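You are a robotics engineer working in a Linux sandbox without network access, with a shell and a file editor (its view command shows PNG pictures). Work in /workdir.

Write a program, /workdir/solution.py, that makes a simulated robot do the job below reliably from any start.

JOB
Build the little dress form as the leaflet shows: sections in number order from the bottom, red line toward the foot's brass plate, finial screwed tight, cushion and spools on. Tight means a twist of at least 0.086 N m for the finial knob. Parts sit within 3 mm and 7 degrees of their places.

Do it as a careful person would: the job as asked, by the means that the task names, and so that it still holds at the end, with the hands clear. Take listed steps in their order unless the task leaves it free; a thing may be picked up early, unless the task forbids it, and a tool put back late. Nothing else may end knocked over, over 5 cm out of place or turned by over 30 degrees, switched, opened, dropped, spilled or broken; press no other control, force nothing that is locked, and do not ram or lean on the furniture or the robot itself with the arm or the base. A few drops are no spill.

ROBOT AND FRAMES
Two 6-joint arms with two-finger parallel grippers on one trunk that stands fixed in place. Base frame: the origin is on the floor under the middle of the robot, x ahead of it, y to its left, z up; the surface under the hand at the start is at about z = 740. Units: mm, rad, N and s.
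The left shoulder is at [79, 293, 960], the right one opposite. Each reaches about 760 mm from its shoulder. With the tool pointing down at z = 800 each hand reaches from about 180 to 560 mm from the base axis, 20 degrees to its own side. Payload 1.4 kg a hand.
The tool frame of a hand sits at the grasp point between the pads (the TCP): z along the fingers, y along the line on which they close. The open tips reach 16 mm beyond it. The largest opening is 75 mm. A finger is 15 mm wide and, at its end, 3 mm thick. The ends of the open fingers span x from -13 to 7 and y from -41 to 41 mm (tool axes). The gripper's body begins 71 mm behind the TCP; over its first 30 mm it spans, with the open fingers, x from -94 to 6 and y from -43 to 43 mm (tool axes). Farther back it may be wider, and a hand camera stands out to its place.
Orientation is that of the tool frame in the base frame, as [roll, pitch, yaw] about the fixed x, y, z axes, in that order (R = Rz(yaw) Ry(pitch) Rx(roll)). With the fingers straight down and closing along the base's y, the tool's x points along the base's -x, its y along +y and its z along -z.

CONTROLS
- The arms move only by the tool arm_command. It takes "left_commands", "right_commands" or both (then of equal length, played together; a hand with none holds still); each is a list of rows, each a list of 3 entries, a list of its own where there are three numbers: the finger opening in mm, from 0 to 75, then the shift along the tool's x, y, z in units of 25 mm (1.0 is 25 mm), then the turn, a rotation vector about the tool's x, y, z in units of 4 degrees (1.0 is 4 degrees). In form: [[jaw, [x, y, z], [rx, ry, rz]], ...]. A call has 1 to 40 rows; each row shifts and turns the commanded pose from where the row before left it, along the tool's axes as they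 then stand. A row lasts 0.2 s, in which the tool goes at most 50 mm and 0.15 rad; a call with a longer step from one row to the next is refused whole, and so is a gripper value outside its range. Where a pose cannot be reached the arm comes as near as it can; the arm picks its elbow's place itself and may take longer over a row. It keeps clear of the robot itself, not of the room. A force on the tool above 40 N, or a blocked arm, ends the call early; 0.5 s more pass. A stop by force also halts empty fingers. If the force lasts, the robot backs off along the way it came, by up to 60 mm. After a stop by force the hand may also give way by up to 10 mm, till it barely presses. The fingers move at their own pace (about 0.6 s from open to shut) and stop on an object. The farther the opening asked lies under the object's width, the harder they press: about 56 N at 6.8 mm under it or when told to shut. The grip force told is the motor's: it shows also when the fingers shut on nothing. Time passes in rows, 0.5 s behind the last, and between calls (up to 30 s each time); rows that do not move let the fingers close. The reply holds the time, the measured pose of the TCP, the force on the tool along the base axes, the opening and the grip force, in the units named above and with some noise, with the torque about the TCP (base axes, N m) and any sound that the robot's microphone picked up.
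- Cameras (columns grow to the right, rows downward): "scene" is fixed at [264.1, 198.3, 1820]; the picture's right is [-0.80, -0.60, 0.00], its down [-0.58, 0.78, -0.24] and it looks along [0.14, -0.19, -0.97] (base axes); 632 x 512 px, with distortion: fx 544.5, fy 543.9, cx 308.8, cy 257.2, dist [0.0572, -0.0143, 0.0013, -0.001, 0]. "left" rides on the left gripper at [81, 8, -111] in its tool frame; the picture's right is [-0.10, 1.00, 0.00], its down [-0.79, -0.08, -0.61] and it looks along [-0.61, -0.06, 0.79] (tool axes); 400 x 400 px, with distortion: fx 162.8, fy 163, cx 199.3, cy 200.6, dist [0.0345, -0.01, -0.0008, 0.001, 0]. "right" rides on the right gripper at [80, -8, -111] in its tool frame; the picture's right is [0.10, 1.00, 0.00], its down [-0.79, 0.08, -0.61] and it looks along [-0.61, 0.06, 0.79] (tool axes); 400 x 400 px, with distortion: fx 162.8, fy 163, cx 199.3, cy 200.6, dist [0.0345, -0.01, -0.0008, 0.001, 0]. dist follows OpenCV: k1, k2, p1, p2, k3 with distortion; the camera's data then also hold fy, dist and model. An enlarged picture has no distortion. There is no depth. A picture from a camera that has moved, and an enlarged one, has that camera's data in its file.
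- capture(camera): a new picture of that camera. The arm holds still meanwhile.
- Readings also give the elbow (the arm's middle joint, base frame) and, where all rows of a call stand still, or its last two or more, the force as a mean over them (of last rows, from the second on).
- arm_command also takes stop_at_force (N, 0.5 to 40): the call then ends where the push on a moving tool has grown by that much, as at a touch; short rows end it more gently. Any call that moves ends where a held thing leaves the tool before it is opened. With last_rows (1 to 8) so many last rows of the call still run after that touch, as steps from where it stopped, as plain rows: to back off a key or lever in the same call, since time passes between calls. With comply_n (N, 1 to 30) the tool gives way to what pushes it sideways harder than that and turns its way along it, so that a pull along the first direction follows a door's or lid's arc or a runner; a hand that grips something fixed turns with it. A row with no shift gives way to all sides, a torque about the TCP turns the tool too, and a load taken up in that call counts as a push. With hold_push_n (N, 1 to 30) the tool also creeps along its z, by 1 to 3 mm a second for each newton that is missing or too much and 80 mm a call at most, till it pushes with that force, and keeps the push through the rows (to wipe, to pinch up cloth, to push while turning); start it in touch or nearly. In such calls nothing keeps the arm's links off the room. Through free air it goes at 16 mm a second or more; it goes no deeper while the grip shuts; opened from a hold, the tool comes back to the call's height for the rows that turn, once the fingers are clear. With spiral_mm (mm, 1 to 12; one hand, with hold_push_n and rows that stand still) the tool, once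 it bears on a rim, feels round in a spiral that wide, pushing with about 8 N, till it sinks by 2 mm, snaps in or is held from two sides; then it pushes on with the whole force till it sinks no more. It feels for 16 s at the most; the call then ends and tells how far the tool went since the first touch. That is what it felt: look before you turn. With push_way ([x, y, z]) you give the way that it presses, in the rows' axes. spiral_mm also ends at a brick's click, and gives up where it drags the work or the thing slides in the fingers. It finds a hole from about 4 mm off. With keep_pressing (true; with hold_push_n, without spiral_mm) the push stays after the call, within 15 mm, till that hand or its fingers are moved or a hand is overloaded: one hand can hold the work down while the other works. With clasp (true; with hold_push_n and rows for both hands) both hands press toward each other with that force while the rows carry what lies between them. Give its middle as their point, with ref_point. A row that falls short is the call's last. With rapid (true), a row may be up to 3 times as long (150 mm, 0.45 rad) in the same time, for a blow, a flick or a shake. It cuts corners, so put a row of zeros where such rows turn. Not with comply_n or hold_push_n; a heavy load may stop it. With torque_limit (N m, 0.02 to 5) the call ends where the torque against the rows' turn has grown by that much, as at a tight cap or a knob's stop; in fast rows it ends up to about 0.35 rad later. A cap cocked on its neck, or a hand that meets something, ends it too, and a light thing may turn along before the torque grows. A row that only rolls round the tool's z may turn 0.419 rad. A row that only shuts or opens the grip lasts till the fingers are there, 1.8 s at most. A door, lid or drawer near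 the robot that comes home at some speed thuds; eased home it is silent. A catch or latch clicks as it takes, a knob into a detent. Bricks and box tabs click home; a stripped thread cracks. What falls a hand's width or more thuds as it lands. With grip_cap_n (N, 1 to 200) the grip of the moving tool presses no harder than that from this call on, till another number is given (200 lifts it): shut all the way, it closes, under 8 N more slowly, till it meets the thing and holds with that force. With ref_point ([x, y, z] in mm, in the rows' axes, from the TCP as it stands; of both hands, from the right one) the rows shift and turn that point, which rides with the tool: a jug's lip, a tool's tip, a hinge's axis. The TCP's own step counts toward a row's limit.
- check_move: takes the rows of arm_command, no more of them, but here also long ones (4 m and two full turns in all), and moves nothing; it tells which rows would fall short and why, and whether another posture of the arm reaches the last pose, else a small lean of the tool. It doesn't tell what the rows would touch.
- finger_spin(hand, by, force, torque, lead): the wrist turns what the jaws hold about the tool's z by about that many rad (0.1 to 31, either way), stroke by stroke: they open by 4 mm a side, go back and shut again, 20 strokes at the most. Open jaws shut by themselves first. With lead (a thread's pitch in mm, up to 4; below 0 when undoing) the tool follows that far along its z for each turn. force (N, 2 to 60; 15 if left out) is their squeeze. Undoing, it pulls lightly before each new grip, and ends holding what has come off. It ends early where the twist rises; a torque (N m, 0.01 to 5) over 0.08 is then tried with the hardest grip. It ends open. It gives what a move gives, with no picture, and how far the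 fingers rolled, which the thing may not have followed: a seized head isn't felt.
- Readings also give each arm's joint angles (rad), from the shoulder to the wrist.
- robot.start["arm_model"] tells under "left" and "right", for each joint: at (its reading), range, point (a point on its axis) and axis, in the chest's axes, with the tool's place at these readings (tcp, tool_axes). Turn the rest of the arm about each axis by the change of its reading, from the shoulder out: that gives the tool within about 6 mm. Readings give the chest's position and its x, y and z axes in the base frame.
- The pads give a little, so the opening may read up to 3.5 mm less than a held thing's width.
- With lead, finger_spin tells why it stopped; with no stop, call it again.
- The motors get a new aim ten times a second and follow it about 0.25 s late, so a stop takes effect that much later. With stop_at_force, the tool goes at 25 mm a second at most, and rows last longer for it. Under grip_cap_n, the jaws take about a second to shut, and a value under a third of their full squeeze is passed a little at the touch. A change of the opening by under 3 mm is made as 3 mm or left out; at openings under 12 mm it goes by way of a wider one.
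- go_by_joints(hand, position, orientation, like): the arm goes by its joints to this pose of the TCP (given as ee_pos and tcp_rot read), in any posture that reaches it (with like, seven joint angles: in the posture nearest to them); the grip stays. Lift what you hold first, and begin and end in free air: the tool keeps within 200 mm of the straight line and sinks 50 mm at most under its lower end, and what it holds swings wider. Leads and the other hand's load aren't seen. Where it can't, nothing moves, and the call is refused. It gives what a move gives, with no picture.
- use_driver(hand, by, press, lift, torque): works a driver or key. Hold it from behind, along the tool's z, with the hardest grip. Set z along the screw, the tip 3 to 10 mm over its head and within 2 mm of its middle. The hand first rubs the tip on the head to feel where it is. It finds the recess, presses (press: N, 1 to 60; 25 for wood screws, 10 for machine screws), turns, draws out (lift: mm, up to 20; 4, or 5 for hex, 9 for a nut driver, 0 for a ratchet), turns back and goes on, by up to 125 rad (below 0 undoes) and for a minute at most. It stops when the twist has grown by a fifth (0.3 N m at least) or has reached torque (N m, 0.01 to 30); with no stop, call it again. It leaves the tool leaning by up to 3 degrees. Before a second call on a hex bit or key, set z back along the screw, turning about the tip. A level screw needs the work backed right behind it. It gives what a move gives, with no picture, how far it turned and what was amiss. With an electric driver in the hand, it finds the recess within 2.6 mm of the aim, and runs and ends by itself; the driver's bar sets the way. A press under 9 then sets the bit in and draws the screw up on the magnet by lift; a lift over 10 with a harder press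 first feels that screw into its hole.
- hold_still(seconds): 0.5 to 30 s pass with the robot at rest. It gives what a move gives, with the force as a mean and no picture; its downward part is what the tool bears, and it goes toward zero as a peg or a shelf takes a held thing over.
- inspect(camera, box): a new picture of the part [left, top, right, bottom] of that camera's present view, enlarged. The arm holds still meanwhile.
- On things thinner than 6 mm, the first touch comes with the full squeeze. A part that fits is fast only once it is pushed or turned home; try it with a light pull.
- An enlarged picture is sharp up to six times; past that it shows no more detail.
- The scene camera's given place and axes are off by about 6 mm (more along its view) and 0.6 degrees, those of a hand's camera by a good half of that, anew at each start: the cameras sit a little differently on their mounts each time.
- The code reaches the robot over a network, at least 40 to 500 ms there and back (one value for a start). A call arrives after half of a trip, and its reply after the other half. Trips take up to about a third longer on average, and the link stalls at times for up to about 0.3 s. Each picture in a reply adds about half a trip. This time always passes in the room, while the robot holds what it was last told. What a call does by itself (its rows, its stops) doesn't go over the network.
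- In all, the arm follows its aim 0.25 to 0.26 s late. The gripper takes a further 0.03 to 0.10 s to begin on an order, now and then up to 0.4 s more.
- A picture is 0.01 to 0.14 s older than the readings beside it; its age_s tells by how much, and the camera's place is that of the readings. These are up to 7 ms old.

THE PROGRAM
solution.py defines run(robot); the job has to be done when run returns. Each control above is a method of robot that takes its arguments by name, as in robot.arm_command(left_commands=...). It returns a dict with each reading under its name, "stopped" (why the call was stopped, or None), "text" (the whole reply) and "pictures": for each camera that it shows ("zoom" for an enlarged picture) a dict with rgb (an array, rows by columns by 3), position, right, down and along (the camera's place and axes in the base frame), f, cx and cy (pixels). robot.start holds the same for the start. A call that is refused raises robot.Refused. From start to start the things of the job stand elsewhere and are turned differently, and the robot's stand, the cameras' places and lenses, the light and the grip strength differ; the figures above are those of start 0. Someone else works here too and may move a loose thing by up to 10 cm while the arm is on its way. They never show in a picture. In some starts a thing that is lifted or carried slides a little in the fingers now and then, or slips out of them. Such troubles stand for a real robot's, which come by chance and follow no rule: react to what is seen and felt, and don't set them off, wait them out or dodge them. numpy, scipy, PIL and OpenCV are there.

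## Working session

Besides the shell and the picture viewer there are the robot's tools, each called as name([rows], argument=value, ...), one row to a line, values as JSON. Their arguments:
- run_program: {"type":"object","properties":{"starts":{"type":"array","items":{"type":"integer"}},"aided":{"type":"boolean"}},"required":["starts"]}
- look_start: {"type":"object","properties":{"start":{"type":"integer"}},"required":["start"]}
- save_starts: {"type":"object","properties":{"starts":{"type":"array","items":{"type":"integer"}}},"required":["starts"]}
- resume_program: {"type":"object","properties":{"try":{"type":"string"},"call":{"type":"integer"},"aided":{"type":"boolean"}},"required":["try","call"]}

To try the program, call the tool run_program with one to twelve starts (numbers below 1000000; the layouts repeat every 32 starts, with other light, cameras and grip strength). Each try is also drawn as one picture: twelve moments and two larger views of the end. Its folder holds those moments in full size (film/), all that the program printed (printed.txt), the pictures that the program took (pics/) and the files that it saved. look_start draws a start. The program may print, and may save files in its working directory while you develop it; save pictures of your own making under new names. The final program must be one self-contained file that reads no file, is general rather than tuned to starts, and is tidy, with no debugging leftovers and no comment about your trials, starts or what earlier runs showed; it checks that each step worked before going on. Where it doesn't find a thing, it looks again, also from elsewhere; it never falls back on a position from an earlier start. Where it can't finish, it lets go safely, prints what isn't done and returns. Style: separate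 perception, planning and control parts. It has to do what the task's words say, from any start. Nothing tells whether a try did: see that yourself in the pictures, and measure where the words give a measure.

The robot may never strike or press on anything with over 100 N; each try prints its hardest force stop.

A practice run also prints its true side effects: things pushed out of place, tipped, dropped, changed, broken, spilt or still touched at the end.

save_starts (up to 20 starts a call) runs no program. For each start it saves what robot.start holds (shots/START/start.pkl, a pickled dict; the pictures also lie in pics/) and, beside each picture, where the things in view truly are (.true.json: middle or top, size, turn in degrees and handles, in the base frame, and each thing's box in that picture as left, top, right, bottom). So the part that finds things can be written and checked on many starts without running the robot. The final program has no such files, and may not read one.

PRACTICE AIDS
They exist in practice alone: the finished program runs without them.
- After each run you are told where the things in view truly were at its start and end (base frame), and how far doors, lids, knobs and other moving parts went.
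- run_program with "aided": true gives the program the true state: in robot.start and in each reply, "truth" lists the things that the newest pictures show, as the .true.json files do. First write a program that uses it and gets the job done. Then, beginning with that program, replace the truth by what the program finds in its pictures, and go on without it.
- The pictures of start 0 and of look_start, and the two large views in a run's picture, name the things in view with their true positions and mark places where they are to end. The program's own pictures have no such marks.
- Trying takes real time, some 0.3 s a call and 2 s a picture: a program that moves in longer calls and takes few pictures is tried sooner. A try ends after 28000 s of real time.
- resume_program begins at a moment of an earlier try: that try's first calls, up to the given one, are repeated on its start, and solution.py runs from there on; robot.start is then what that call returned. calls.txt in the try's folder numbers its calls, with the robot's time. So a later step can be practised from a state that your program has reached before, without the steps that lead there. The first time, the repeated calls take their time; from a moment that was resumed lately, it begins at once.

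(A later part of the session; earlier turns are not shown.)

run_program(starts=[16,17,18,19,20,21,22,23,24,25,26,27], aided=false)

```text
start 16: the program ran to its end; ended at 1830 s after 1040 calls; force stops 0; side effects: none; picture: runs/041_start16/film.png
truly, at the start (base frame, mm): iron foot middle [488.0, 75.0, 763.0], turned 92.0 degrees; pin cushion ring middle [685.0, -2.0, 750.0], turned -1.0 degrees; turned pole middle [388.0, 165.0, 786.0], turned 105.0 degrees; hem board middle [477.0, -228.0, 753.0], turned -167.0 degrees; hem section middle [466.0, -405.0, 754.0], turned 128.0 degrees; hip section middle [420.0, -91.0, 754.0], turned 81.0 degrees; seat section middle [364.0, -236.0, 754.0], turned -73.0 degrees; belly section middle [708.0, 115.0, 754.0], turned 18.0 degrees; waist section middle [320.0, -343.0, 754.0], turned 146.0 degrees; rib section middle [632.0, 310.0, 754.0], turned 94.0 degrees; bust section middle [604.0, -220.0, 754.0], turned 65.0 degrees; shoulder section middle [596.0, 104.0, 763.0], turned -88.0 degrees; neck piece middle [581.0, -422.0, 749.0], turned -10.0 degrees; short thread spool middle [645.0, -306.0, 756.0], turned -23.0 degrees; short thread spool middle [521.0, -511.0, 756.0], turned -36.0 degrees; finial knob middle [561.0, -307.0, 754.0], turned -58.0 degrees
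truly, at the end (base frame, mm): iron foot middle [344.0, 0.0, 763.0], turned -89.0 degrees; pin cushion ring middle [344.0, 0.0, 762.0], turned -58.0 degrees; turned pole middle [345.0, 0.0, 800.0], turned 1.0 degrees; hem board middle [346.0, 1.0, 847.0], turned -89.0 degrees; hem section middle [347.0, 1.0, 866.0], turned -89.0 degrees; hip section middle [348.0, 1.0, 887.0], turned -89.0 degrees; seat section middle [347.0, 1.0, 908.0], turned -89.0 degrees; belly section middle [346.0, 1.0, 929.0], turned -89.0 degrees; waist section middle [345.0, 1.0, 950.0], turned -89.0 degrees; rib section middle [341.0, 1.0, 971.0], turned -89.0 degrees; bust section middle [342.0, 0.0, 992.0], turned -90.0 degrees; shoulder section middle [345.0, 0.0, 1022.0], turned -89.0 degrees; neck piece middle [347.0, 0.0, 1028.0], turned 80.0 degrees; short thread spool middle [344.0, 63.0, 768.0], turned 28.0 degrees; short thread spool middle [346.0, -62.0, 768.0], turned 34.0 degrees; finial knob middle [346.0, 0.0, 1051.0], turned 6.0 degrees
The dress form is built and its finial is tight.

start 17: the program ran to its end; ended at 2163 s after 975 calls; force stops 0; side effects: none; picture: runs/041_start17/film.png
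truly, at the start (base frame, mm): iron foot middle [465.0, 196.0, 763.0], turned -100.0 degrees; pin cushion ring middle [424.0, 378.0, 750.0], turned 77.0 degrees; turned pole middle [354.0, 187.0, 786.0], turned -118.0 degrees; hem board middle [263.0, 529.0, 753.0], turned 119.0 degrees; hem section middle [609.0, 59.0, 754.0], turned -107.0 degrees; hip section middle [279.0, 370.0, 754.0], turned 125.0 degrees; seat section middle [378.0, -49.0, 754.0], turned 19.0 degrees; belly section middle [591.0, 369.0, 754.0], turned 143.0 degrees; waist section middle [361.0, -164.0, 754.0], turned 90.0 degrees; rib section middle [412.0, 483.0, 754.0], turned -44.0 degrees; bust section middle [645.0, -104.0, 754.0], turned -27.0 degrees; shoulder section middle [265.0, 185.0, 763.0], turned -88.0 degrees; neck piece middle [605.0, 187.0, 749.0], turned -8.0 degrees; short thread spool middle [462.0, 63.0, 756.0], turned -108.0 degrees; short thread spool middle [641.0, -271.0, 756.0], turned -54.0 degrees; finial knob middle [274.0, -112.0, 754.0], turned -25.0 degrees
truly, at the end (base frame, mm): iron foot middle [342.0, 8.0, 763.0], turned -89.0 degrees; pin cushion ring middle [342.0, 8.0, 762.0], turned -28.0 degrees; turned pole middle [342.0, 8.0, 800.0], turned -179.0 degrees; hem board middle [343.0, 8.0, 847.0], turned -87.0 degrees; hem section middle [344.0, 8.0, 866.0], turned -86.0 degrees; hip section middle [344.0, 8.0, 887.0], turned -86.0 degrees; seat section middle [343.0, 8.0, 908.0], turned -87.0 degrees; belly section middle [342.0, 7.0, 929.0], turned -88.0 degrees; waist section middle [340.0, 7.0, 950.0], turned -88.0 degrees; rib section middle [337.0, 7.0, 971.0], turned -89.0 degrees; bust section middle [337.0, 7.0, 992.0], turned -90.0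 degrees; shoulder section middle [341.0, 7.0, 1022.0], turned -90.0 degrees; neck piece middle [342.0, 7.0, 1028.0], turned -50.0 degrees; short thread spool middle [341.0, 70.0, 768.0], turned -108.0 degrees; short thread spool middle [342.0, -54.0, 768.0], turned -5.0 degrees; finial knob middle [342.0, 7.0, 1051.0], turned 19.0 degrees
Setback: a pose is out of reach
Setback: the neck isn't in the hand as it should be
The dress form is built and its finial is tight.

start 18: the program ran to its end; ended at 1818 s after 947 calls; force stops 0; side effects: none; picture: runs/041_start18/film.png
truly, at the start (base frame, mm): iron foot middle [452.0, -68.0, 763.0], turned -94.0 degrees; pin cushion ring middle [618.0, 217.0, 750.0], turned -10.0 degrees; turned pole middle [544.0, 18.0, 786.0], turned 176.0 degrees; hem board middle [280.0, -155.0, 753.0], turned -117.0 degrees; hem section middle [584.0, -471.0, 755.0], turned 0.0 degrees; hip section middle [312.0, -2.0, 754.0], turned 48.0 degrees; seat section middle [352.0, -314.0, 754.0], turned 37.0 degrees; belly section middle [417.0, 238.0, 754.0], turned -165.0 degrees; waist section middle [288.0, -500.0, 754.0], turned -18.0 degrees; rib section middle [322.0, 304.0, 754.0], turned 83.0 degrees; bust section middle [479.0, -224.0, 754.0], turned 175.0 degrees; shoulder section middle [368.0, 140.0, 763.0], turned -49.0 degrees; neck piece middle [559.0, -56.0, 749.0], turned -5.0 degrees; short thread spool middle [515.0, -309.0, 756.0], turned 94.0 degrees; short thread spool middle [585.0, -350.0, 756.0], turned -20.0 degrees; finial knob middle [568.0, -140.0, 754.0], turned 48.0 degrees
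truly, at the end (base frame, mm): iron foot middle [343.0, -1.0, 763.0], turned -90.0 degrees; pin cushion ring middle [343.0, -2.0, 762.0], turned -61.0 degrees; turned pole middle [343.0, -1.0, 800.0], turned 90.0 degrees; hem board middle [344.0, 0.0, 847.0], turned -88.0 degrees; hem section middle [345.0, 0.0, 866.0], turned -88.0 degrees; hip section middle [346.0, 0.0, 887.0], turned -88.0 degrees; seat section middle [345.0, 0.0, 908.0], turned -88.0 degrees; belly section middle [344.0, 0.0, 929.0], turned -88.0 degrees; waist section middle [342.0, 0.0, 950.0], turned -89.0 degrees; rib section middle [338.0, 1.0, 971.0], turned -89.0 degrees; bust section middle [338.0, 0.0, 992.0], turned -90.0 degrees; shoulder section middle [342.0, 0.0, 1022.0], turned -90.0 degrees; neck piece middle [343.0, 0.0, 1028.0], turned 35.0 degrees; short thread spool middle [343.0, 61.0, 768.0], turned 143.0 degrees; short thread spool middle [343.0, -63.0, 768.0], turned 27.0 degrees; finial knob middle [343.0, 0.0, 1051.0], turned 102.0 degrees
Setback: the section 5 isn't where it was
The dress form is built and its finial is tight.

start 19: the program ran to its end; ended at 1996 s after 1056 calls; force stops 0; side effects: none; picture: runs/041_start19/film.png
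truly, at the start (base frame, mm): iron foot middle [448.0, -110.0, 763.0], turned -90.0 degrees; pin cushion ring middle [567.0, -76.0, 750.0], turned 45.0 degrees; turned pole middle [504.0, 38.0, 786.0], turned -72.0 degrees; hem board middle [321.0, -125.0, 753.0], turned -70.0 degrees; hem section middle [481.0, -418.0, 755.0], turned -63.0 degrees; hip section middle [296.0, 88.0, 754.0], turned -161.0 degrees; seat section middle [345.0, -320.0, 754.0], turned -8.0 degrees; belly section middle [431.0, 239.0, 754.0], turned -121.0 degrees; waist section middle [507.0, -279.0, 754.0], turned -15.0 degrees; rib section middle [294.0, 241.0, 754.0], turned 31.0 degrees; bust section middle [636.0, -519.0, 754.0], turned -55.0 degrees; shoulder section middle [415.0, 113.0, 763.0], turned 156.0 degrees; neck piece middle [556.0, -167.0, 749.0], turned -19.0 degrees; short thread spool middle [408.0, -238.0, 756.0], turned 6.0 degrees; short thread spool middle [232.0, -322.0, 756.0], turned 141.0 degrees; finial knob middle [290.0, -498.0, 754.0], turned 149.0 degrees
truly, at the end (base frame, mm): iron foot middle [361.0, 7.0, 763.0], turned -90.0 degrees; pin cushion ring middle [362.0, 8.0, 762.0], turned 162.0 degrees; turned pole middle [361.0, 7.0, 800.0], turned 179.0 degrees; hem board middle [363.0, 7.0, 847.0], turned -92.0 degrees; hem section middle [364.0, 7.0, 866.0], turned -91.0 degrees; hip section middle [364.0, 7.0, 887.0], turned -91.0 degrees; seat section middle [364.0, 7.0, 908.0], turned -91.0 degrees; belly section middle [363.0, 7.0, 929.0], turned -91.0 degrees; waist section middle [361.0, 8.0, 950.0], turned -91.0 degrees; rib section middle [357.0, 7.0, 971.0], turned -91.0 degrees; bust section middle [358.0, 7.0, 992.0], turned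 -90.0 degrees; shoulder section middle [361.0, 8.0, 1022.0], turned -90.0 degrees; neck piece middle [363.0, 8.0, 1028.0], turned 25.0 degrees; short thread spool middle [362.0, 69.0, 768.0], turned 58.0 degrees; short thread spool middle [361.0, -54.0, 768.0], turned -163.0 degrees; finial knob middle [362.0, 8.0, 1051.0], turned -54.0 degrees
The dress form is built and its finial is tight.

start 20: the program ran to its end; ended at 1757 s after 927 calls; force stops 0; side effects: none; picture: runs/041_start20/film.png
truly, at the start (base frame, mm): iron foot middle [474.0, 42.0, 763.0], turned -92.0 degrees; pin cushion ring middle [650.0, 193.0, 750.0], turned -75.0 degrees; turned pole middle [429.0, 261.0, 786.0], turned 98.0 degrees; hem board middle [320.0, -41.0, 753.0], turned -8.0 degrees; hem section middle [561.0, -226.0, 755.0], turned -61.0 degrees; hip section middle [337.0, 161.0, 754.0], turned -68.0 degrees; seat section middle [301.0, -236.0, 754.0], turned 96.0 degrees; belly section middle [692.0, 336.0, 754.0], turned -74.0 degrees; waist section middle [600.0, -354.0, 754.0], turned 159.0 degrees; rib section middle [378.0, 393.0, 754.0], turned -161.0 degrees; bust section middle [537.0, 182.0, 754.0], turned -174.0 degrees; shoulder section middle [288.0, 300.0, 763.0], turned -92.0 degrees; neck piece middle [572.0, -30.0, 749.0], turned -97.0 degrees; short thread spool middle [613.0, 37.0, 756.0], turned -65.0 degrees; short thread spool middle [648.0, -76.0, 756.0], turned 109.0 degrees; finial knob middle [588.0, 108.0, 754.0], turned -155.0 degrees
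truly, at the end (base frame, mm): iron foot middle [345.0, 4.0, 763.0], turned -90.0 degrees; pin cushion ring middle [345.0, 3.0, 762.0], turned -148.0 degrees; turned pole middle [345.0, 3.0, 800.0], turned 0.0 degrees; hem board middle [346.0, 3.0, 847.0], turned -88.0 degrees; hem section middle [347.0, 3.0, 866.0], turned -88.0 degrees; hip section middle [347.0, 3.0, 887.0], turned -89.0 degrees; seat section middle [347.0, 2.0, 908.0], turned -88.0 degrees; belly section middle [345.0, 2.0, 929.0], turned -88.0 degrees; waist section middle [344.0, 2.0, 950.0], turned -89.0 degrees; rib section middle [340.0, 2.0, 971.0], turned -90.0 degrees; bust section middle [340.0, 2.0, 992.0], turned -90.0 degrees; shoulder section middle [344.0, 2.0, 1022.0], turned -91.0 degrees; neck piece middle [345.0, 3.0, 1028.0], turned -68.0 degrees; short thread spool middle [346.0, 65.0, 768.0], turned -83.0 degrees; short thread spool middle [345.0, -59.0, 768.0], turned 172.0 degrees; finial knob middle [345.0, 2.0, 1051.0], turned -164.0 degrees
The dress form is built and its finial is tight.

start 21: the program ran to its end; ended at 2415 s after 1130 calls; force stops 0; side effects: none; picture: runs/041_start21/film.png
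truly, at the start (base frame, mm): iron foot middle [548.0, -160.0, 763.0], turned -90.0 degrees; pin cushion ring middle [535.0, 12.0, 750.0], turned -122.0 degrees; turned pole middle [638.0, -39.0, 786.0], turned -105.0 degrees; hem board middle [416.0, -95.0, 753.0], turned 21.0 degrees; hem section middle [692.0, -463.0, 755.0], turned 118.0 degrees; hip section middle [607.0, 260.0, 754.0], turned 59.0 degrees; seat section middle [359.0, -311.0, 754.0], turned 2.0 degrees; belly section middle [702.0, -118.0, 754.0], turned 79.0 degrees; waist section middle [538.0, -306.0, 754.0], turned -89.0 degrees; rib section middle [362.0, 122.0, 754.0], turned 171.0 degrees; bust section middle [699.0, -247.0, 754.0], turned 72.0 degrees; shoulder section middle [709.0, 67.0, 763.0], turned -113.0 degrees; neck piece middle [454.0, -542.0, 749.0], turned -104.0 degrees; short thread spool middle [523.0, -391.0, 756.0], turned 39.0 degrees; short thread spool middle [465.0, -353.0, 756.0], turned -55.0 degrees; finial knob middle [431.0, -180.0, 754.0], turned -46.0 degrees
truly, at the end (base frame, mm): iron foot middle [373.0, 15.0, 763.0], turned -88.0 degrees; pin cushion ring middle [372.0, 16.0, 762.0], turned -162.0 degrees; turned pole middle [373.0, 15.0, 800.0], turned 2.0 degrees; hem board middle [374.0, 16.0, 847.0], turned -87.0 degrees; hem section middle [375.0, 16.0, 866.0], turned -88.0 degrees; hip section middle [375.0, 16.0, 887.0], turned -88.0 degrees; seat section middle [375.0, 16.0, 908.0], turned -88.0 degrees; belly section middle [374.0, 17.0, 929.0], turned -88.0 degrees; waist section middle [372.0, 17.0, 950.0], turned -88.0 degrees; rib section middle [369.0, 16.0, 971.0], turned -88.0 degrees; bust section middle [369.0, 16.0, 992.0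], turned -88.0 degrees; shoulder section middle [372.0, 16.0, 1022.0], turned -88.0 degrees; neck piece middle [373.0, 16.0, 1028.0], turned 40.0 degrees; short thread spool middle [371.0, 77.0, 768.0], turned 102.0 degrees; short thread spool middle [375.0, -47.0, 768.0], turned -22.0 degrees; finial knob middle [373.0, 16.0, 1051.0], turned -10.0 degrees
Setback: the section 6 isn't where it was
The dress form is built and its finial is tight.

start 22: the program ran to its end; ended at 1614 s after 936 calls; force stops 0; side effects: none; picture: runs/041_start22/film.png
truly, at the start (base frame, mm): iron foot middle [457.0, -83.0, 763.0], turned -88.0 degrees; pin cushion ring middle [604.0, 30.0, 750.0], turned 162.0 degrees; turned pole middle [495.0, 143.0, 786.0], turned 51.0 degrees; hem board middle [327.0, -112.0, 753.0], turned 40.0 degrees; hem section middle [485.0, -421.0, 754.0], turned -77.0 degrees; hip section middle [298.0, 100.0, 754.0], turned 45.0 degrees; seat section middle [586.0, -184.0, 754.0], turned 116.0 degrees; belly section middle [485.0, 319.0, 754.0], turned -4.0 degrees; waist section middle [456.0, -313.0, 754.0], turned 147.0 degrees; rib section middle [310.0, 256.0, 754.0], turned -57.0 degrees; bust section middle [340.0, -233.0, 754.0], turned 166.0 degrees; shoulder section middle [421.0, 107.0, 763.0], turned -94.0 degrees; neck piece middle [619.0, -280.0, 749.0], turned 70.0 degrees; short thread spool middle [624.0, -346.0, 756.0], turned -67.0 degrees; short thread spool middle [677.0, -442.0, 756.0], turned -153.0 degrees; finial knob middle [331.0, -308.0, 754.0], turned 171.0 degrees
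truly, at the end (base frame, mm): iron foot middle [348.0, 8.0, 763.0], turned -89.0 degrees; pin cushion ring middle [348.0, 9.0, 762.0], turned 103.0 degrees; turned pole middle [349.0, 8.0, 800.0], turned 1.0 degrees; hem board middle [350.0, 8.0, 847.0], turned -89.0 degrees; hem section middle [351.0, 8.0, 866.0], turned -88.0 degrees; hip section middle [351.0, 8.0, 887.0], turned -89.0 degrees; seat section middle [351.0, 8.0, 908.0], turned -89.0 degrees; belly section middle [349.0, 7.0, 929.0], turned -90.0 degrees; waist section middle [348.0, 7.0, 950.0], turned -90.0 degrees; rib section middle [344.0, 7.0, 971.0], turned -90.0 degrees; bust section middle [344.0, 7.0, 992.0], turned -90.0 degrees; shoulder section middle [348.0, 8.0, 1022.0], turned -89.0 degrees; neck piece middle [349.0, 7.0, 1028.0], turned 115.0 degrees; short thread spool middle [347.0, 70.0, 768.0], turned -28.0 degrees; short thread spool middle [349.0, -55.0, 768.0], turned -121.0 degrees; finial knob middle [349.0, 8.0, 1051.0], turned -150.0 degrees
The dress form is built and its finial is tight.

start 23: the program ran to its end; ended at 1024 s after 645 calls; force stops 0; side effects: none; picture: runs/041_start23/film.png
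truly, at the start (base frame, mm): iron foot middle [417.0, 99.0, 763.0], turned -42.0 degrees; pin cushion ring middle [599.0, 105.0, 750.0], turned -46.0 degrees; turned pole middle [399.0, 386.0, 786.0], turned -143.0 degrees; hem board middle [226.0, 7.0, 753.0], turned 40.0 degrees; hem section middle [592.0, -30.0, 754.0], turned -45.0 degrees; hip section middle [234.0, 156.0, 754.0], turned 70.0 degrees; seat section middle [388.0, -104.0, 754.0], turned 142.0 degrees; belly section middle [614.0, 304.0, 754.0], turned 133.0 degrees; waist section middle [297.0, -351.0, 754.0], turned 153.0 degrees; rib section middle [285.0, 268.0, 754.0], turned 96.0 degrees; bust section middle [395.0, -364.0, 754.0], turned 92.0 degrees; shoulder section middle [380.0, 287.0, 763.0], turned 128.0 degrees; neck piece middle [372.0, -232.0, 749.0], turned 60.0 degrees; short thread spool middle [534.0, -334.0, 756.0], turned 66.0 degrees; short thread spool middle [594.0, -379.0, 756.0], turned -104.0 degrees; finial knob middle [601.0, -230.0, 754.0], turned 113.0 degrees
truly, at the end (base frame, mm): iron foot middle [353.0, -53.0, 763.0], turned -90.0 degrees; pin cushion ring middle [353.0, -52.0, 762.0], turned -119.0 degrees; turned pole middle [353.0, -53.0, 800.0], turned 90.0 degrees; hem board middle [226.0, 7.0, 753.0], turned 40.0 degrees; hem section middle [592.0, -30.0, 754.0], turned -45.0 degrees; hip section middle [234.0, 156.0, 754.0], turned 70.0 degrees; seat section middle [467.0, -281.0, 755.0], turned -177.0 degrees; belly section middle [506.0, 381.0, 755.0], turned 90.0 degrees; waist section middle [297.0, -351.0, 754.0], turned 153.0 degrees; rib section middle [300.0, 395.0, 755.0], turned -78.0 degrees; bust section middle [395.0, -364.0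, 754.0], turned 92.0 degrees; shoulder section middle [384.0, 259.0, 763.0], turned 13.0 degrees; neck piece middle [372.0, -232.0, 749.0], turned 60.0 degrees; short thread spool middle [352.0, 8.0, 768.0], turned 147.0 degrees; short thread spool middle [354.0, -116.0, 768.0], turned -44.0 degrees; finial knob middle [601.0, -230.0, 754.0], turned 113.0 degrees
Setback: can't find: hem board, section 2
Setback: can't find: hem board
Setback: no hand can take the hem board
Setback: no hand can take the hem board
Setback: no hand can take the hem board
Setback: no hand can take the section 2
Setback: no hand can take the section 2
Setback: no hand can take the hem board
Setback: no hand can take the hem board
Setback: no hand can take the hem board
Setback: no hand can take the hem board
Setback: no hand can take the hem board
Setback: no hand can take the hem board
Setback: no hand can take the hem board
Setback: no hand can take the hem board
Not finished: not on the form: hem board, section 1, section 2, section 3, section 4, section 5, section 6, section 7, shoulder, neck, finial.

start 24: the program ran to its end; ended at 1690 s after 1013 calls; force stops 0; side effects: none; picture: runs/041_start24/film.png
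truly, at the start (base frame, mm): iron foot middle [466.0, 18.0, 763.0], turned -107.0 degrees; pin cushion ring middle [634.0, 24.0, 750.0], turned -152.0 degrees; turned pole middle [323.0, 117.0, 786.0], turned 41.0 degrees; hem board middle [321.0, 212.0, 753.0], turned 132.0 degrees; hem section middle [445.0, -254.0, 754.0], turned 85.0 degrees; hip section middle [633.0, 158.0, 754.0], turned 49.0 degrees; seat section middle [318.0, -196.0, 754.0], turned -60.0 degrees; belly section middle [489.0, 351.0, 754.0], turned -173.0 degrees; waist section middle [424.0, -367.0, 755.0], turned 19.0 degrees; rib section middle [334.0, 401.0, 754.0], turned -176.0 degrees; bust section middle [610.0, -96.0, 754.0], turned 127.0 degrees; shoulder section middle [503.0, 204.0, 763.0], turned -52.0 degrees; neck piece middle [664.0, -259.0, 749.0], turned 119.0 degrees; short thread spool middle [608.0, -199.0, 756.0], turned -36.0 degrees; short thread spool middle [508.0, -384.0, 756.0], turned -167.0 degrees; finial knob middle [555.0, -259.0, 754.0], turned -126.0 degrees
truly, at the end (base frame, mm): iron foot middle [341.0, -1.0, 763.0], turned -90.0 degrees; pin cushion ring middle [341.0, 0.0, 762.0], turned 121.0 degrees; turned pole middle [341.0, 0.0, 800.0], turned 0.0 degrees; hem board middle [343.0, 0.0, 847.0], turned -90.0 degrees; hem section middle [343.0, 0.0, 866.0], turned -90.0 degrees; hip section middle [344.0, 0.0, 887.0], turned -90.0 degrees; seat section middle [344.0, 0.0, 908.0], turned -90.0 degrees; belly section middle [342.0, 0.0, 929.0], turned -90.0 degrees; waist section middle [341.0, 1.0, 950.0], turned -90.0 degrees; rib section middle [338.0, 0.0, 971.0], turned -91.0 degrees; bust section middle [338.0, 0.0, 992.0], turned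 -91.0 degrees; shoulder section middle [342.0, 0.0, 1022.0], turned -91.0 degrees; neck piece middle [342.0, -1.0, 1028.0], turned 123.0 degrees; short thread spool middle [341.0, 61.0, 768.0], turned -12.0 degrees; short thread spool middle [341.0, -63.0, 768.0], turned -107.0 degrees; finial knob middle [343.0, 0.0, 1051.0], turned -50.0 degrees
The dress form is built and its finial is tight.

start 25: the program ran to its end; ended at 1746 s after 1033 calls; force stops 0; side effects: none; picture: runs/041_start25/film.png
truly, at the start (base frame, mm): iron foot middle [547.0, -136.0, 763.0], turned -89.0 degrees; pin cushion ring middle [525.0, 82.0, 750.0], turned 22.0 degrees; turned pole middle [593.0, -12.0, 786.0], turned 119.0 degrees; hem board middle [392.0, -119.0, 753.0], turned 133.0 degrees; hem section middle [535.0, -449.0, 755.0], turned 174.0 degrees; hip section middle [381.0, -5.0, 754.0], turned 86.0 degrees; seat section middle [308.0, -260.0, 754.0], turned -93.0 degrees; belly section middle [488.0, 268.0, 754.0], turned -17.0 degrees; waist section middle [724.0, -514.0, 754.0], turned -38.0 degrees; rib section middle [365.0, 152.0, 754.0], turned -18.0 degrees; bust section middle [702.0, -148.0, 754.0], turned 23.0 degrees; shoulder section middle [687.0, -15.0, 763.0], turned 120.0 degrees; neck piece middle [515.0, -274.0, 749.0], turned 111.0 degrees; short thread spool middle [570.0, -257.0, 756.0], turned 165.0 degrees; short thread spool middle [689.0, -301.0, 756.0], turned 36.0 degrees; finial knob middle [393.0, -313.0, 754.0], turned 158.0 degrees
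truly, at the end (base frame, mm): iron foot middle [347.0, 1.0, 763.0], turned -90.0 degrees; pin cushion ring middle [347.0, 2.0, 762.0], turned -25.0 degrees; turned pole middle [347.0, 1.0, 800.0], turned -179.0 degrees; hem board middle [349.0, 2.0, 847.0], turned -89.0 degrees; hem section middle [350.0, 2.0, 866.0], turned -90.0 degrees; hip section middle [350.0, 2.0, 887.0], turned -90.0 degrees; seat section middle [350.0, 3.0, 908.0], turned -90.0 degrees; belly section middle [348.0, 3.0, 929.0], turned -90.0 degrees; waist section middle [347.0, 3.0, 950.0], turned -90.0 degrees; rib section middle [343.0, 3.0, 971.0], turned -90.0 degrees; bust section middle [343.0, 3.0, 992.0], turned -90.0 degrees; shoulder section middle [347.0, 4.0, 1022.0], turned -90.0 degrees; neck piece middle [347.0, 3.0, 1028.0], turned 135.0 degrees; short thread spool middle [347.0, 64.0, 768.0], turned -155.0 degrees; short thread spool middle [347.0, -61.0, 768.0], turned 55.0 degrees; finial knob middle [348.0, 4.0, 1051.0], turned -104.0 degrees
The dress form is built and its finial is tight.

start 26: the program ran to its end; ended at 1693 s after 1006 calls; force stops 0; side effects: none; picture: runs/041_start26/film.png
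truly, at the start (base frame, mm): iron foot middle [557.0, -107.0, 763.0], turned -96.0 degrees; pin cushion ring middle [674.0, 44.0, 750.0], turned 167.0 degrees; turned pole middle [743.0, 70.0, 786.0], turned -180.0 degrees; hem board middle [389.0, -125.0, 753.0], turned 6.0 degrees; hem section middle [546.0, -273.0, 754.0], turned 135.0 degrees; hip section middle [423.0, -12.0, 754.0], turned -101.0 degrees; seat section middle [395.0, -219.0, 754.0], turned -178.0 degrees; belly section middle [493.0, 205.0, 754.0], turned -3.0 degrees; waist section middle [579.0, -537.0, 754.0], turned 97.0 degrees; rib section middle [355.0, 214.0, 754.0], turned 43.0 degrees; bust section middle [688.0, -204.0, 754.0], turned 69.0 degrees; shoulder section middle [523.0, 72.0, 763.0], turned 121.0 degrees; neck piece middle [505.0, -460.0, 749.0], turned -29.0 degrees; short thread spool middle [565.0, -361.0, 756.0], turned 16.0 degrees; short thread spool middle [340.0, -427.0, 756.0], turned -178.0 degrees; finial knob middle [397.0, -424.0, 754.0], turned 49.0 degrees
truly, at the end (base frame, mm): iron foot middle [383.0, 0.0, 763.0], turned -90.0 degrees; pin cushion ring middle [383.0, 1.0, 762.0], turned 106.0 degrees; turned pole middle [383.0, 0.0, 800.0], turned 90.0 degrees; hem board middle [385.0, 0.0, 847.0], turned -90.0 degrees; hem section middle [385.0, 0.0, 866.0], turned -90.0 degrees; hip section middle [386.0, 1.0, 887.0], turned -91.0 degrees; seat section middle [385.0, 1.0, 908.0], turned -91.0 degrees; belly section middle [384.0, 1.0, 929.0], turned -90.0 degrees; waist section middle [383.0, 1.0, 950.0], turned -90.0 degrees; rib section middle [379.0, 1.0, 971.0], turned -91.0 degrees; bust section middle [380.0, 1.0, 992.0], turned -91.0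 degrees; shoulder section middle [383.0, 0.0, 1022.0], turned -90.0 degrees; neck piece middle [384.0, 0.0, 1028.0], turned 81.0 degrees; short thread spool middle [384.0, 61.0, 768.0], turned 122.0 degrees; short thread spool middle [383.0, -63.0, 768.0], turned -100.0 degrees; finial knob middle [384.0, 0.0, 1051.0], turned 139.0 degrees
Setback: stopped in row 9 (right hand): the held thing left the tool; the commanded pose is now the measured one
The dress form is built and its finial is tight.

start 27: the program ran to its end; ended at 1783 s after 867 calls; force stops 0; side effects: none; picture: runs/041_start27/film.png
truly, at the start (base frame, mm): iron foot middle [509.0, -124.0, 763.0], turned -95.0 degrees; pin cushion ring middle [346.0, 174.0, 750.0], turned 146.0 degrees; turned pole middle [515.0, 46.0, 786.0], turned -40.0 degrees; hem board middle [360.0, -187.0, 753.0], turned 11.0 degrees; hem section middle [377.0, -477.0, 754.0], turned -157.0 degrees; hip section middle [324.0, -12.0, 754.0], turned -162.0 degrees; seat section middle [577.0, -438.0, 755.0], turned 130.0 degrees; belly section middle [308.0, 314.0, 754.0], turned -85.0 degrees; waist section middle [562.0, -325.0, 754.0], turned -84.0 degrees; rib section middle [452.0, 221.0, 754.0], turned -77.0 degrees; bust section middle [473.0, -284.0, 754.0], turned 72.0 degrees; shoulder section middle [467.0, 115.0, 763.0], turned -167.0 degrees; neck piece middle [596.0, 5.0, 749.0], turned 45.0 degrees; short thread spool middle [691.0, -352.0, 756.0], turned -150.0 degrees; short thread spool middle [516.0, -529.0, 756.0], turned -104.0 degrees; finial knob middle [352.0, -342.0, 754.0], turned 72.0 degrees
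truly, at the end (base frame, mm): iron foot middle [334.0, -7.0, 763.0], turned -90.0 degrees; pin cushion ring middle [334.0, -6.0, 762.0], turned 95.0 degrees; turned pole middle [335.0, -7.0, 800.0], turned -90.0 degrees; hem board middle [336.0, -7.0, 847.0], turned -89.0 degrees; hem section middle [337.0, -6.0, 866.0], turned -89.0 degrees; hip section middle [337.0, -6.0, 887.0], turned -90.0 degrees; seat section middle [337.0, -6.0, 908.0], turned -90.0 degrees; belly section middle [335.0, -6.0, 929.0], turned -90.0 degrees; waist section middle [334.0, -6.0, 950.0], turned -90.0 degrees; rib section middle [331.0, -6.0, 971.0], turned -91.0 degrees; bust section middle [331.0, -6.0, 992.0], turned -91.0 degrees; shoulder section middle [335.0, -6.0, 1022.0], turned -90.0 degrees; neck piece middle [336.0, -6.0, 1028.0], turned -16.0 degrees; short thread spool middle [334.0, 54.0, 768.0], turned -115.0 degrees; short thread spool middle [335.0, -69.0, 768.0], turned -30.0 degrees; finial knob middle [336.0, -6.0, 1051.0], turned 108.0 degrees
Setback: the section 2 isn't where it was
The dress form is built and its finial is tight.
```

```bash
cd /workdir && grep -v "measure\|settle\|\] at \|again\|identify\|spot " runs/041_start23/log.txt | cut -c1-150 | grep -n "=====\|SETBACK\|plan\|GONE" | head -90
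```

```text
5:[c138 p76 t154] ===== find hem board 
6:[c243 p129 t285] SETBACK can't find: hem board, section 2 
7:[c248 p132 t289] ===== find hem board 
8:[c360 p188 t423] SETBACK can't find: hem board 
9:[c362 p189 t424] ===== find hem board 
10:[c375 p198 t433] ===== stage section 3 
11:[c375 p198 t433] plan section 3 lift right 3.97 0.38 0.00 
12:[c375 p198 t433] plan section 3 slide None inf None None 
16:[c396 p205 t473] ===== place_foot foot 
17:[c396 p205 t473] plan foot fit left 1.16 0.38 0.00 
22:[c423 p212 t518] ===== make_handy hem board 
23:[c423 p212 t518] plan hem board fit None inf None None 
24:[c423 p212 t518] plan hem board lift None inf None None 
25:[c423 p212 t518] plan hem board slide None inf None None 
26:[c423 p212 t518] plan section 2 lift None inf None None 
27:[c423 p212 t518] plan section 2 slide None inf None None 
28:[c423 p212 t518] SETBACK no hand can take the hem board 
29:[c426 p213 t526] ===== make_handy hem board 
30:[c426 p213 t526] plan hem board fit None inf None None 
31:[c426 p213 t526] plan hem board lift None inf None None 
32:[c426 p213 t526] plan hem board slide None inf None None 
33:[c426 p213 t526] plan section 2 lift None inf None None 
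34:[c426 p213 t526] plan section 2 slide None inf None None 
35:[c426 p213 t526] SETBACK no hand can take the hem board 
36:[c428 p214 t534] ===== make_handy hem board 
37:[c428 p214 t534] plan hem board fit None inf None None 
38:[c428 p214 t534] plan hem board lift None inf None None 
39:[c428 p214 t534] plan hem board slide None inf None None 
40:[c428 p214 t534] plan section 2 lift None inf None None 
41:[c428 p214 t534] plan section 2 slide None inf None None 
42:[c428 p214 t534] SETBACK no hand can take the hem board 
43:[c430 p215 t541] ===== make_handy hem board 
44:[c430 p215 t541] ===== make_handy section 2 
45:[c430 p215 t541] plan section 2 fit None inf None None 
46:[c430 p215 t541] plan section 2 lift None inf None None 
47:[c430 p215 t541] plan section 2 slide None inf None None 
48:[c430 p215 t541] plan section 6 lift left 7.57 0.58 0.00 
49:[c430 p215 t541] plan section 6 slide None inf None None 
53:[c450 p222 t588] ===== make_handy section 2 
54:[c450 p222 t588] plan section 2 fit None inf None None 
55:[c450 p222 t588] plan section 2 lift None inf None None 
56:[c450 p222 t588] plan section 2 slide None inf None None 
57:[c450 p222 t588] SETBACK no hand can take the section 2 
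58:[c453 p223 t594] ===== make_handy section 2 
59:[c453 p223 t594] plan section 2 fit None inf None None 
60:[c453 p223 t594] plan section 2 lift None inf None None 
61:[c453 p223 t594] plan section 2 slide None inf None None 
62:[c453 p223 t594] SETBACK no hand can take the section 2 
63:[c455 p224 t598] ===== make_handy section 2 
64:[c455 p224 t598] ===== make_handy section 5 
65:[c455 p224 t598] plan section 5 fit right 4.32 0.10 0.00 
66:[c455 p224 t598] ===== make_handy section 6 
67:[c455 p224 t598] plan section 6 fit left 4.27 0.38 0.00 
68:[c455 p224 t598] ===== make_handy neck 
69:[c455 p224 t598] plan neck fit right 4.54 0.68 0.00 
70:[c455 p224 t598] ===== make_handy shoulder 
71:[c455 p224 t598] plan shoulder fit None inf None None 
72:[c455 p224 t598] plan shoulder lift left 2.70 0.38 0.00 
73:[c455 p224 t598] plan shoulder slide None inf None None 
77:[c474 p231 t639] ===== make_handy shoulder 
78:[c474 p231 t639] plan shoulder fit left 2.84 0.48 0.00 
79:[c474 p231 t639] ===== make_handy section 7 
80:[c474 p231 t639] plan section 7 fit right 4.21 0.38 0.00 
81:[c474 p231 t639] ===== make_handy pole 
82:[c474 p231 t639] plan pole fit left 2.17 0.38 0.00 
83:[c474 p231 t639] ===== make_handy section 3 
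84:[c474 p231 t639] plan section 3 fit right 2.85 0.38 0.00 
85:[c474 p231 t639] ===== make_handy blue spool 
86:[c474 p231 t639] plan blue spool fit right 1.78 0.38 0.00 
87:[c474 p231 t639] ===== make_handy section 1 
88:[c474 p231 t639] plan section 1 fit left 3.43 0.76 0.00 
89:[c474 p231 t639] ===== make_handy yellow spool 
90:[c474 p231 t639] plan yellow spool fit right 1.87 0.38 0.00 
91:[c474 p231 t639] ===== make_handy cushion 
92:[c474 p231 t639] plan cushion fit left 4.12 0.48 0.00 
93:[c474 p231 t639] ===== make_handy finial 
94:[c474 p231 t639] plan finial fit right 3.26 0.68 0.00 
95:[c474 p231 t639] ===== make_handy section 4 
96:[c474 p231 t639] plan section 4 fit None inf None None 
97:[c474 p231 t639] plan section 4 lift left 5.86 0.38 0.00 
98:[c474 p231 t639] plan section 4 slide None inf None None 
102:[c498 p238 t689] ===== make_handy section 4 
103:[c498 p238 t689] plan section 4 fit left 4.00 0.38 0.00 
104:[c498 p238 t689] ===== add blue spool 
105:[c498 p238 t689] plan blue spool fit right 1.78 0.38 0.00 
114:[c526 p248 t751] ===== add cushion 
115:[c526 p248 t751] plan cushion fit left 4.13 0.48 0.01 
123:[c558 p257 t820] ===== add yellow spool 
124:[c558 p257 t820] plan yellow spool fit right 1.84 0.38 0.00 
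135:[c595 p269 t901] ===== add pole 
```

View /workdir/runs/041_start23/film.png

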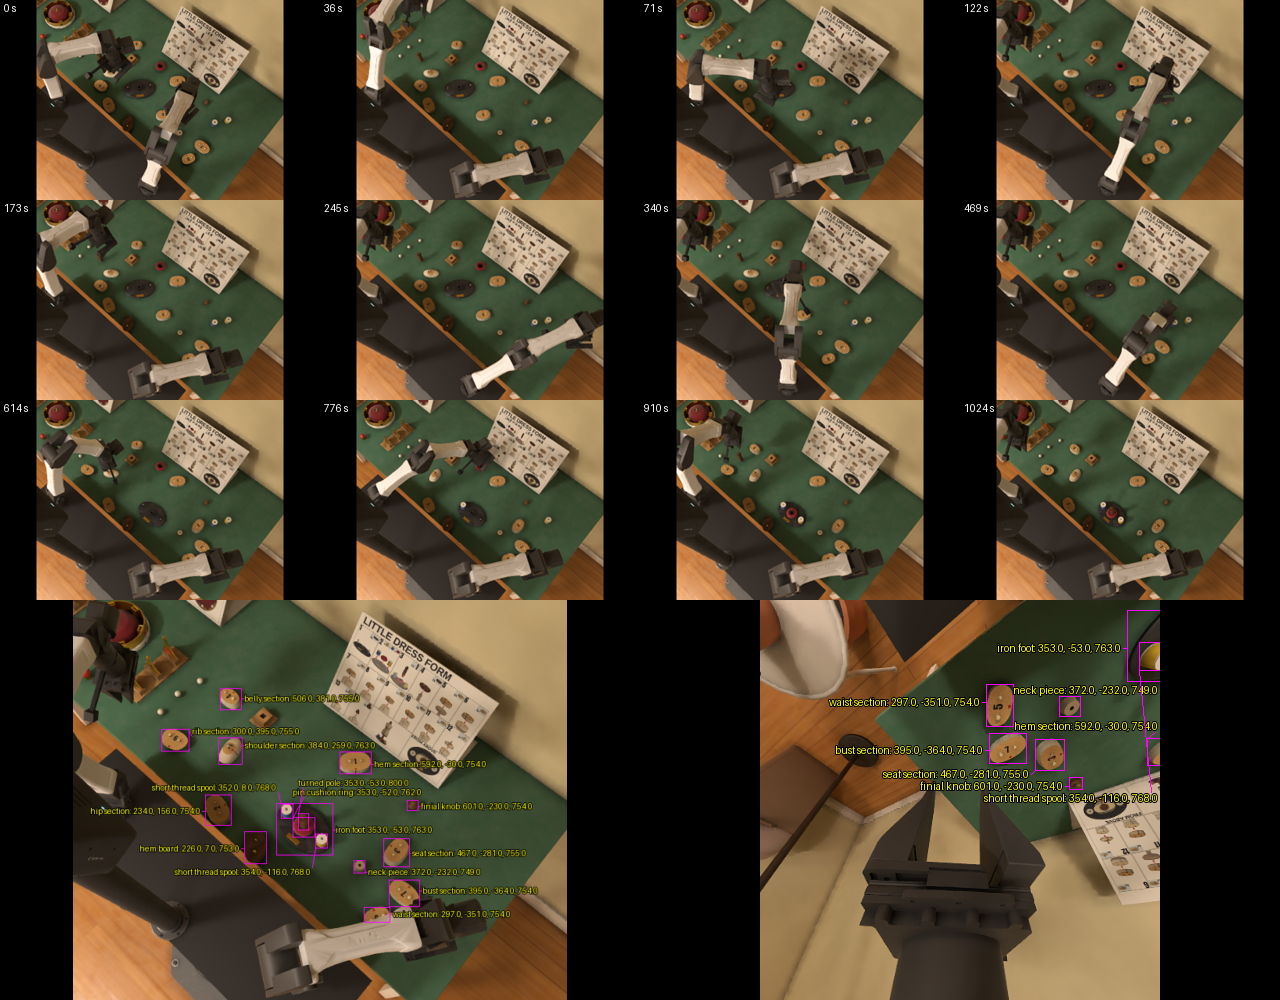

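```bash
cd /workdir && ls runs/041_start23/ck_* | head -20; cat tmp/map.py; cat tmp/t44.py | head -30
```

```text
runs/041_start23/ck_0138_find_hemboard.pkl
runs/041_start23/ck_0248_find_hemboard.pkl
runs/041_start23/ck_0362_find_hemboard.pkl
runs/041_start23/ck_0375_stage_section3.pkl
runs/041_start23/ck_0396_place_foot_foot.pkl
runs/041_start23/ck_0423_make_handy_hemboard.pkl
runs/041_start23/ck_0426_make_handy_hemboard.pkl
runs/041_start23/ck_0428_make_handy_hemboard.pkl
runs/041_start23/ck_0430_make_handy_hemboard.pkl
runs/041_start23/ck_0498_add_bluespool.pkl
runs/041_start23/ck_0526_add_cushion.pkl
runs/041_start23/ck_0558_add_yellowspool.pkl
runs/041_start23/ck_0595_add_pole.pkl
runs/041_start23/ck_0626_add_hemboard.pkl
runs/041_start23/ck_0629_add_hemboard.pkl
runs/041_start23/ck_0631_add_hemboard.pkl
runs/041_start23/ck_0633_add_hemboard.pkl
runs/041_start23/ck_0635_add_hemboard.pkl
runs/041_start23/ck_0637_add_hemboard.pkl
runs/041_start23/ck_0639_add_hemboard.pkl
import sys; sys.path.insert(0,'/workdir/tmp')
from replay import *
def draw(job,L=None):
    from z_dev import MAP_X,MAP_Y,CELL,carry,SHAPES,TRUE
    P=job.planner
    im=np.zeros((*P.free.shape,3),np.uint8); im[...,1]=np.clip(P.free*8,0,130)
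    for p in P.fixtures:
        i,j=int((p[0]-MAP_X[0])/CELL),int((p[1]-MAP_Y[0])/CELL)
        if 0<=i<im.shape[0] and 0<=j<im.shape[1]: im[i,j,2]=max(im[i,j,2],min(255,130+(p[2]-740)))
    for n,T in job.belief.poses.items():
        if n not in job.belief.holder:
            for p in carry(T,SHAPES[n].skin): im[int((p[0]-MAP_X[0])/CELL),int((p[1]-MAP_Y[0])/CELL)]=255
    im=cv2.resize(im[::-1,::-1],None,fx=2,fy=2,interpolation=cv2.INTER_NEAREST); seen={}
    for n,k,rr in (L or [])[:130]:
        for t in rr.get('truth') or []:
            if t['name'] not in TRUE and 'spool' not in t['name']: seen.setdefault((t['name'],round(t['centre'][0]/20),round(t['centre'][1]/20)),t)
    for t in seen.values():
        c=t['centre']; b=cv2.boxPoints(((c[0],c[1]),tuple(t['size'][:2]),t['yaw'])); b=np.column_stack([(MAP_Y[-1]-b[:,1]),(MAP_X[-1]-b[:,0])])*2/CELL
        cv2.polylines(im,[b.astype(np.int32)],True,(255,200,0),1); cv2.putText(im,'%s %d'%(t['name'][:12],t['size'][2]),tuple(b.min(0).astype(int)),0,0.4,(0,255,255),1)
    return im
if __name__=='__main__':
    job,r,Z=load(sys.argv[1],int(sys.argv[2]),'/workdir/src',0,True)
    cv2.imwrite('/workdir/tmp/o2.png',draw(job,r.robot.L))
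import sys,time; sys.path.insert(0,'/workdir/tmp')
from replay import *
ck=sorted(glob.glob('/workdir/runs/029_start44/ck_*add_pole*'))[0]
job,r,Z=load('029/44',int(ck.split('ck_')[1][:4]),'/workdir/src',0,True)
from z_dev import *
np.set_printoptions(precision=2,suppress=True,linewidth=200)
P=job.planner; b=job.belief; rng=np.random.default_rng(1)
for name in sys.argv[2:]:
    keep=b.poses[name].copy(); S=SHAPES[name]
    for F in FALLS[name]:
        res=[];t0=time.time()
        for k in range(int(sys.argv[1])):
            tree=cKDTree(P.room(name).points[:,:2])
            while True:
                x,y=rng.uniform(270,600),rng.uniform(-450,450)
                if tree.query([x,y])[0]>S.size/2+12: break
            b.put(name,standing(x,y,rng.uniform(0,6.28))@S.resting(F),on_table(1,.02)); s=''
            for step in range(4):
                m=P.plan(name,'lift')
                if m is None: s+='X'; break
                T=m.target; c=carry(T,S.vertices); low=c[c[:,2].argmin()]; up=T[:3,2]; cen=carry(T,S.centre)
                s+='%.1f'%lean(T)+(('[w%.0f r%.0f f%.1f>r%.0f]'%(m.grasp.width,norm((b.where(name)[:3,3]-SHOULDER[m.side])[:2]),(lambda o:b.where(name)[:2,2]@o/norm(o))((b.where(name)[:3,3]-SHOULDER[m.side])[:2]),norm((T[:3,3]-SHOULDER[m.side])[:2]))) if os.environ.get('V') else '')
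                u=T[2,:3]; end=S.topples(math.atan2(u[1],u[0]),lean(T))
                if end==0: s+='!'; break
                s+='>'
                pass
                R=Rotation.from_rotvec(np.cross(UP,up)/max(norm(np.cross(UP,up)),1e-6)*(end-lean(T))).as_matrix()@T[:3,:3]
                b.put(name,shift(*cen[:2],TABLE)@S.resting(R),on_table(1,.02))
            res.append(s)
        print(name,'lean %.2f'%lean(pose(F)),'ok %d/%d'%(sum('!' in s for s in res),len(res)),' '.join(res),'%.0fs'%(time.time()-t0),flush=True)
```

```bash
cd /workdir && python3 tmp/map.py 041/23 423 && cat tmp/replay.py
```

```text
"""offline replay of a recorded try from a checkpoint:  from replay import *; job,r=load('024/10',380,src)"""
import sys,os,glob,pickle,numpy as np,cv2
class Done(BaseException): pass
class Stub:
    class Refused(Exception): pass
    def __init__(s,d,call,stop=10**9):
        s.L=pickle.load(open(d+'/log.pkl','rb')); s.i=call; s.stop=stop
        s.fs=sorted([f for f in glob.glob(d+'/pics/*.png') if not f.split('/')[-1].startswith('000_')],key=lambda f:int(f.split('/')[-1].split('_')[0]))
        s.p=sum(1 for n,k,r in s.L[1:call+1] if r.get('pictures'))
        s.start=pickle.load(open('/workdir/shots/0/start.pkl','rb'))
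        for c,p in s.L[0][2]['pictures'].items(): s.start['pictures'][c].update({k:v for k,v in p.items() if k!='rgb'})
        s.start.update({k:v for k,v in s.L[0][2].items() if k!='pictures'})
    def __getattr__(s,name):
        if name.startswith('__'): raise AttributeError(name)
        def call(**k):
            s.i+=1
            if s.i>=len(s.L) or s.i>s.stop: raise Done('end')
            n,kk,r=s.L[s.i]
            if n!=name: raise Done('diverged at %d: %s vs %s'%(s.i,n,name))
            if r.get('pictures'):
                for c in r['pictures']: r['pictures'][c]['rgb']=cv2.imread(s.fs[s.p])[:,:,::-1].copy()
                s.p+=1
            return r
        return call
def load(run,call,src='/workdir/src',stop=10**9,quiet=False):
    sys.path.insert(0,src)
    import z_dev as Z
    d='/workdir/runs/'+run.replace('/','_start')
    cks=sorted(f for f in glob.glob(d+'/ck_*') if int(f.split('ck_')[1][:4])<=call)
    n=int(cks[-1].split('ck_')[1][:4]) if cks else 0
    stub=Stub(d,n,stop); r=Z.Dev(stub); r.n=n; r.pic=stub.p
    Z.DEV.update(robot=r,out=open('/dev/null','w') if quiet else sys.stdout)
    for m in list(sys.modules.values()):
        if (getattr(m,'__file__','') or '').startswith(src) and hasattr(m,'note'): m.note=Z._note
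    job=Z.DEV['job']=Z.Job(r)
    if cks: Z.restore(job,cks[-1])
    return job,r,Z
def go(job,survey=False):
    try:
        if survey: job.survey()
        job.work()
    except Done as e: print('DONE',e)
```

View /workdir/tmp/o2.png

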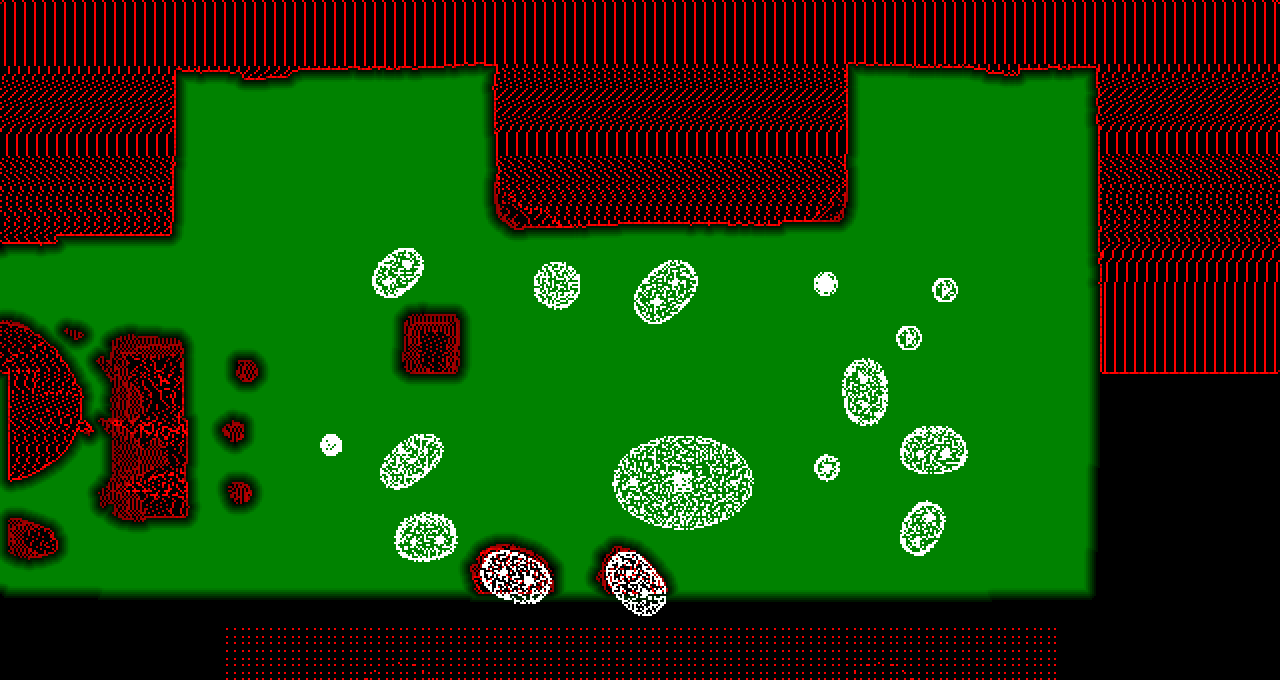

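```bash
cd /workdir && grep -A1 "spot \[2[0-9][0-9]\.[0-9]* \+-\?\(1\?[0-9]\|1[3-7][0-9]\)\.\|spot \[ *2[0-9][0-9]\.[0-9]* \+-\?\(1\?[0-9]\|1[3-7][0-9]\)\." runs/041_start23/log.txt | cut -c1-170 | head -60; cat tmp/last.py | head -30
```

```text
[c74 p46 t72] spot [225. 145. 750.] 30.416624 
[c74 p46 t72] identify section 2 0.22 r0.00 | section 2 0.16 r0.00 | section 1 0.14 r0.00 | hem board 0.14 r0.00 
--
[c151 p85 t172] spot [222.5 145.  750. ] 31.287235 
[c151 p85 t172] identify section 6 0.18 r0.00 | section 2 0.18 r0.00 | section 5 0.13 r0.00 | section 2 0.12 r0.00 
--
[c167 p95 t189] spot [222.5 152.5 750. ] 34.933983 
[c167 p95 t189] identify section 6 0.38 r0.00 | hem board 0.22 r0.00 | hem board 0.21 r0.00 | section 6 0.21 r0.00 
--
[c227 p122 t264] spot [200. 160. 750.] 51.691696 
[c227 p122 t264] identify section 6 0.10 r0.00 | section 5 0.09 r0.00 | section 6 0.09 r0.00 | section 1 0.07 r0.00 
--
[c266 p141 t309] spot [205.    2.5 750. ] 34.206028 
[c266 p141 t309] identify section 6 0.22 r0.00 | section 1 0.20 r0.00 | section 2 0.16 r0.00 | section 7 0.14 r0.00 
--
[c280 p148 t326] spot [215.  10. 750.] 41.77816 
[c280 p148 t326] identify hem board 0.22 r0.00 | hem board 0.20 r0.00 | section 1 0.15 r0.00 | section 2 0.13 r0.00 
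--
[c288 p152 t336] spot [222.5 167.5 750. ] 42.47278 
[c288 p152 t336] identify section 1 0.19 r0.00 | section 2 0.16 r0.00 | section 2 0.14 r0.00 | section 7 0.10 r0.00 
--
[c349 p183 t408] spot [222.5 150.  750. ] 32.96693 
[c349 p183 t408] identify section 2 1.08 r0.00 | section 2 0.44 r0.00 | hem board 0.43 r0.00 | hem board 0.14 r0.00 
--
[c375 p198 t433] spot [227.5  12.5 750. ] 30.19941 
[c375 p198 t433] identify hem board 0.82 r0.00 | hem board 0.47 r0.00 
import sys,glob,cv2,numpy as np
# last.py out run:first:count ...   (picture indices as in the log's p-number; negative = from the end)
ims=[]
for a in sys.argv[1:]:
    run,i,n=a.split(':'); i=int(i); n=int(n)
    d=glob.glob('/workdir/runs/'+run.replace('/','_start'))[0]
    fs=sorted([f for f in glob.glob(d+'/pics/*.png') if not f.split('/')[-1].startswith('000_')],key=lambda f:int(f.split('/')[-1].split('_')[0]))
    i=len(fs)+i if i<0 else i-1
    for k in range(i,min(i+n,len(fs))):
        im=cv2.resize(cv2.imread(fs[k]),(380,380),interpolation=cv2.INTER_AREA); im=(255*(im/255.)**0.75).astype(np.uint8); cv2.putText(im,'%s p%d'%(run,k+1),(4,16),0,0.55,(0,255,255),2); ims.append(im)
cols=min(len(ims),4 if len(ims)!=6 else 3)
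while len(ims)%cols: ims.append(np.zeros_like(ims[0]))
cv2.imwrite('/workdir/tmp/o.png',np.vstack([np.hstack(ims[i:i+cols]) for i in range(0,len(ims),cols)]))
```

```bash
cd /workdir && python3 tmp/last.py 041/23:46:1 041/23:85:1 041/23:95:1 041/23:122:1 041/23:141:1 041/23:148:1 041/23:152:1 041/23:183:1 041/23:198:1 041/23:45:1 041/23:147:1 041/23:197:1
```

```text
(no output)
```

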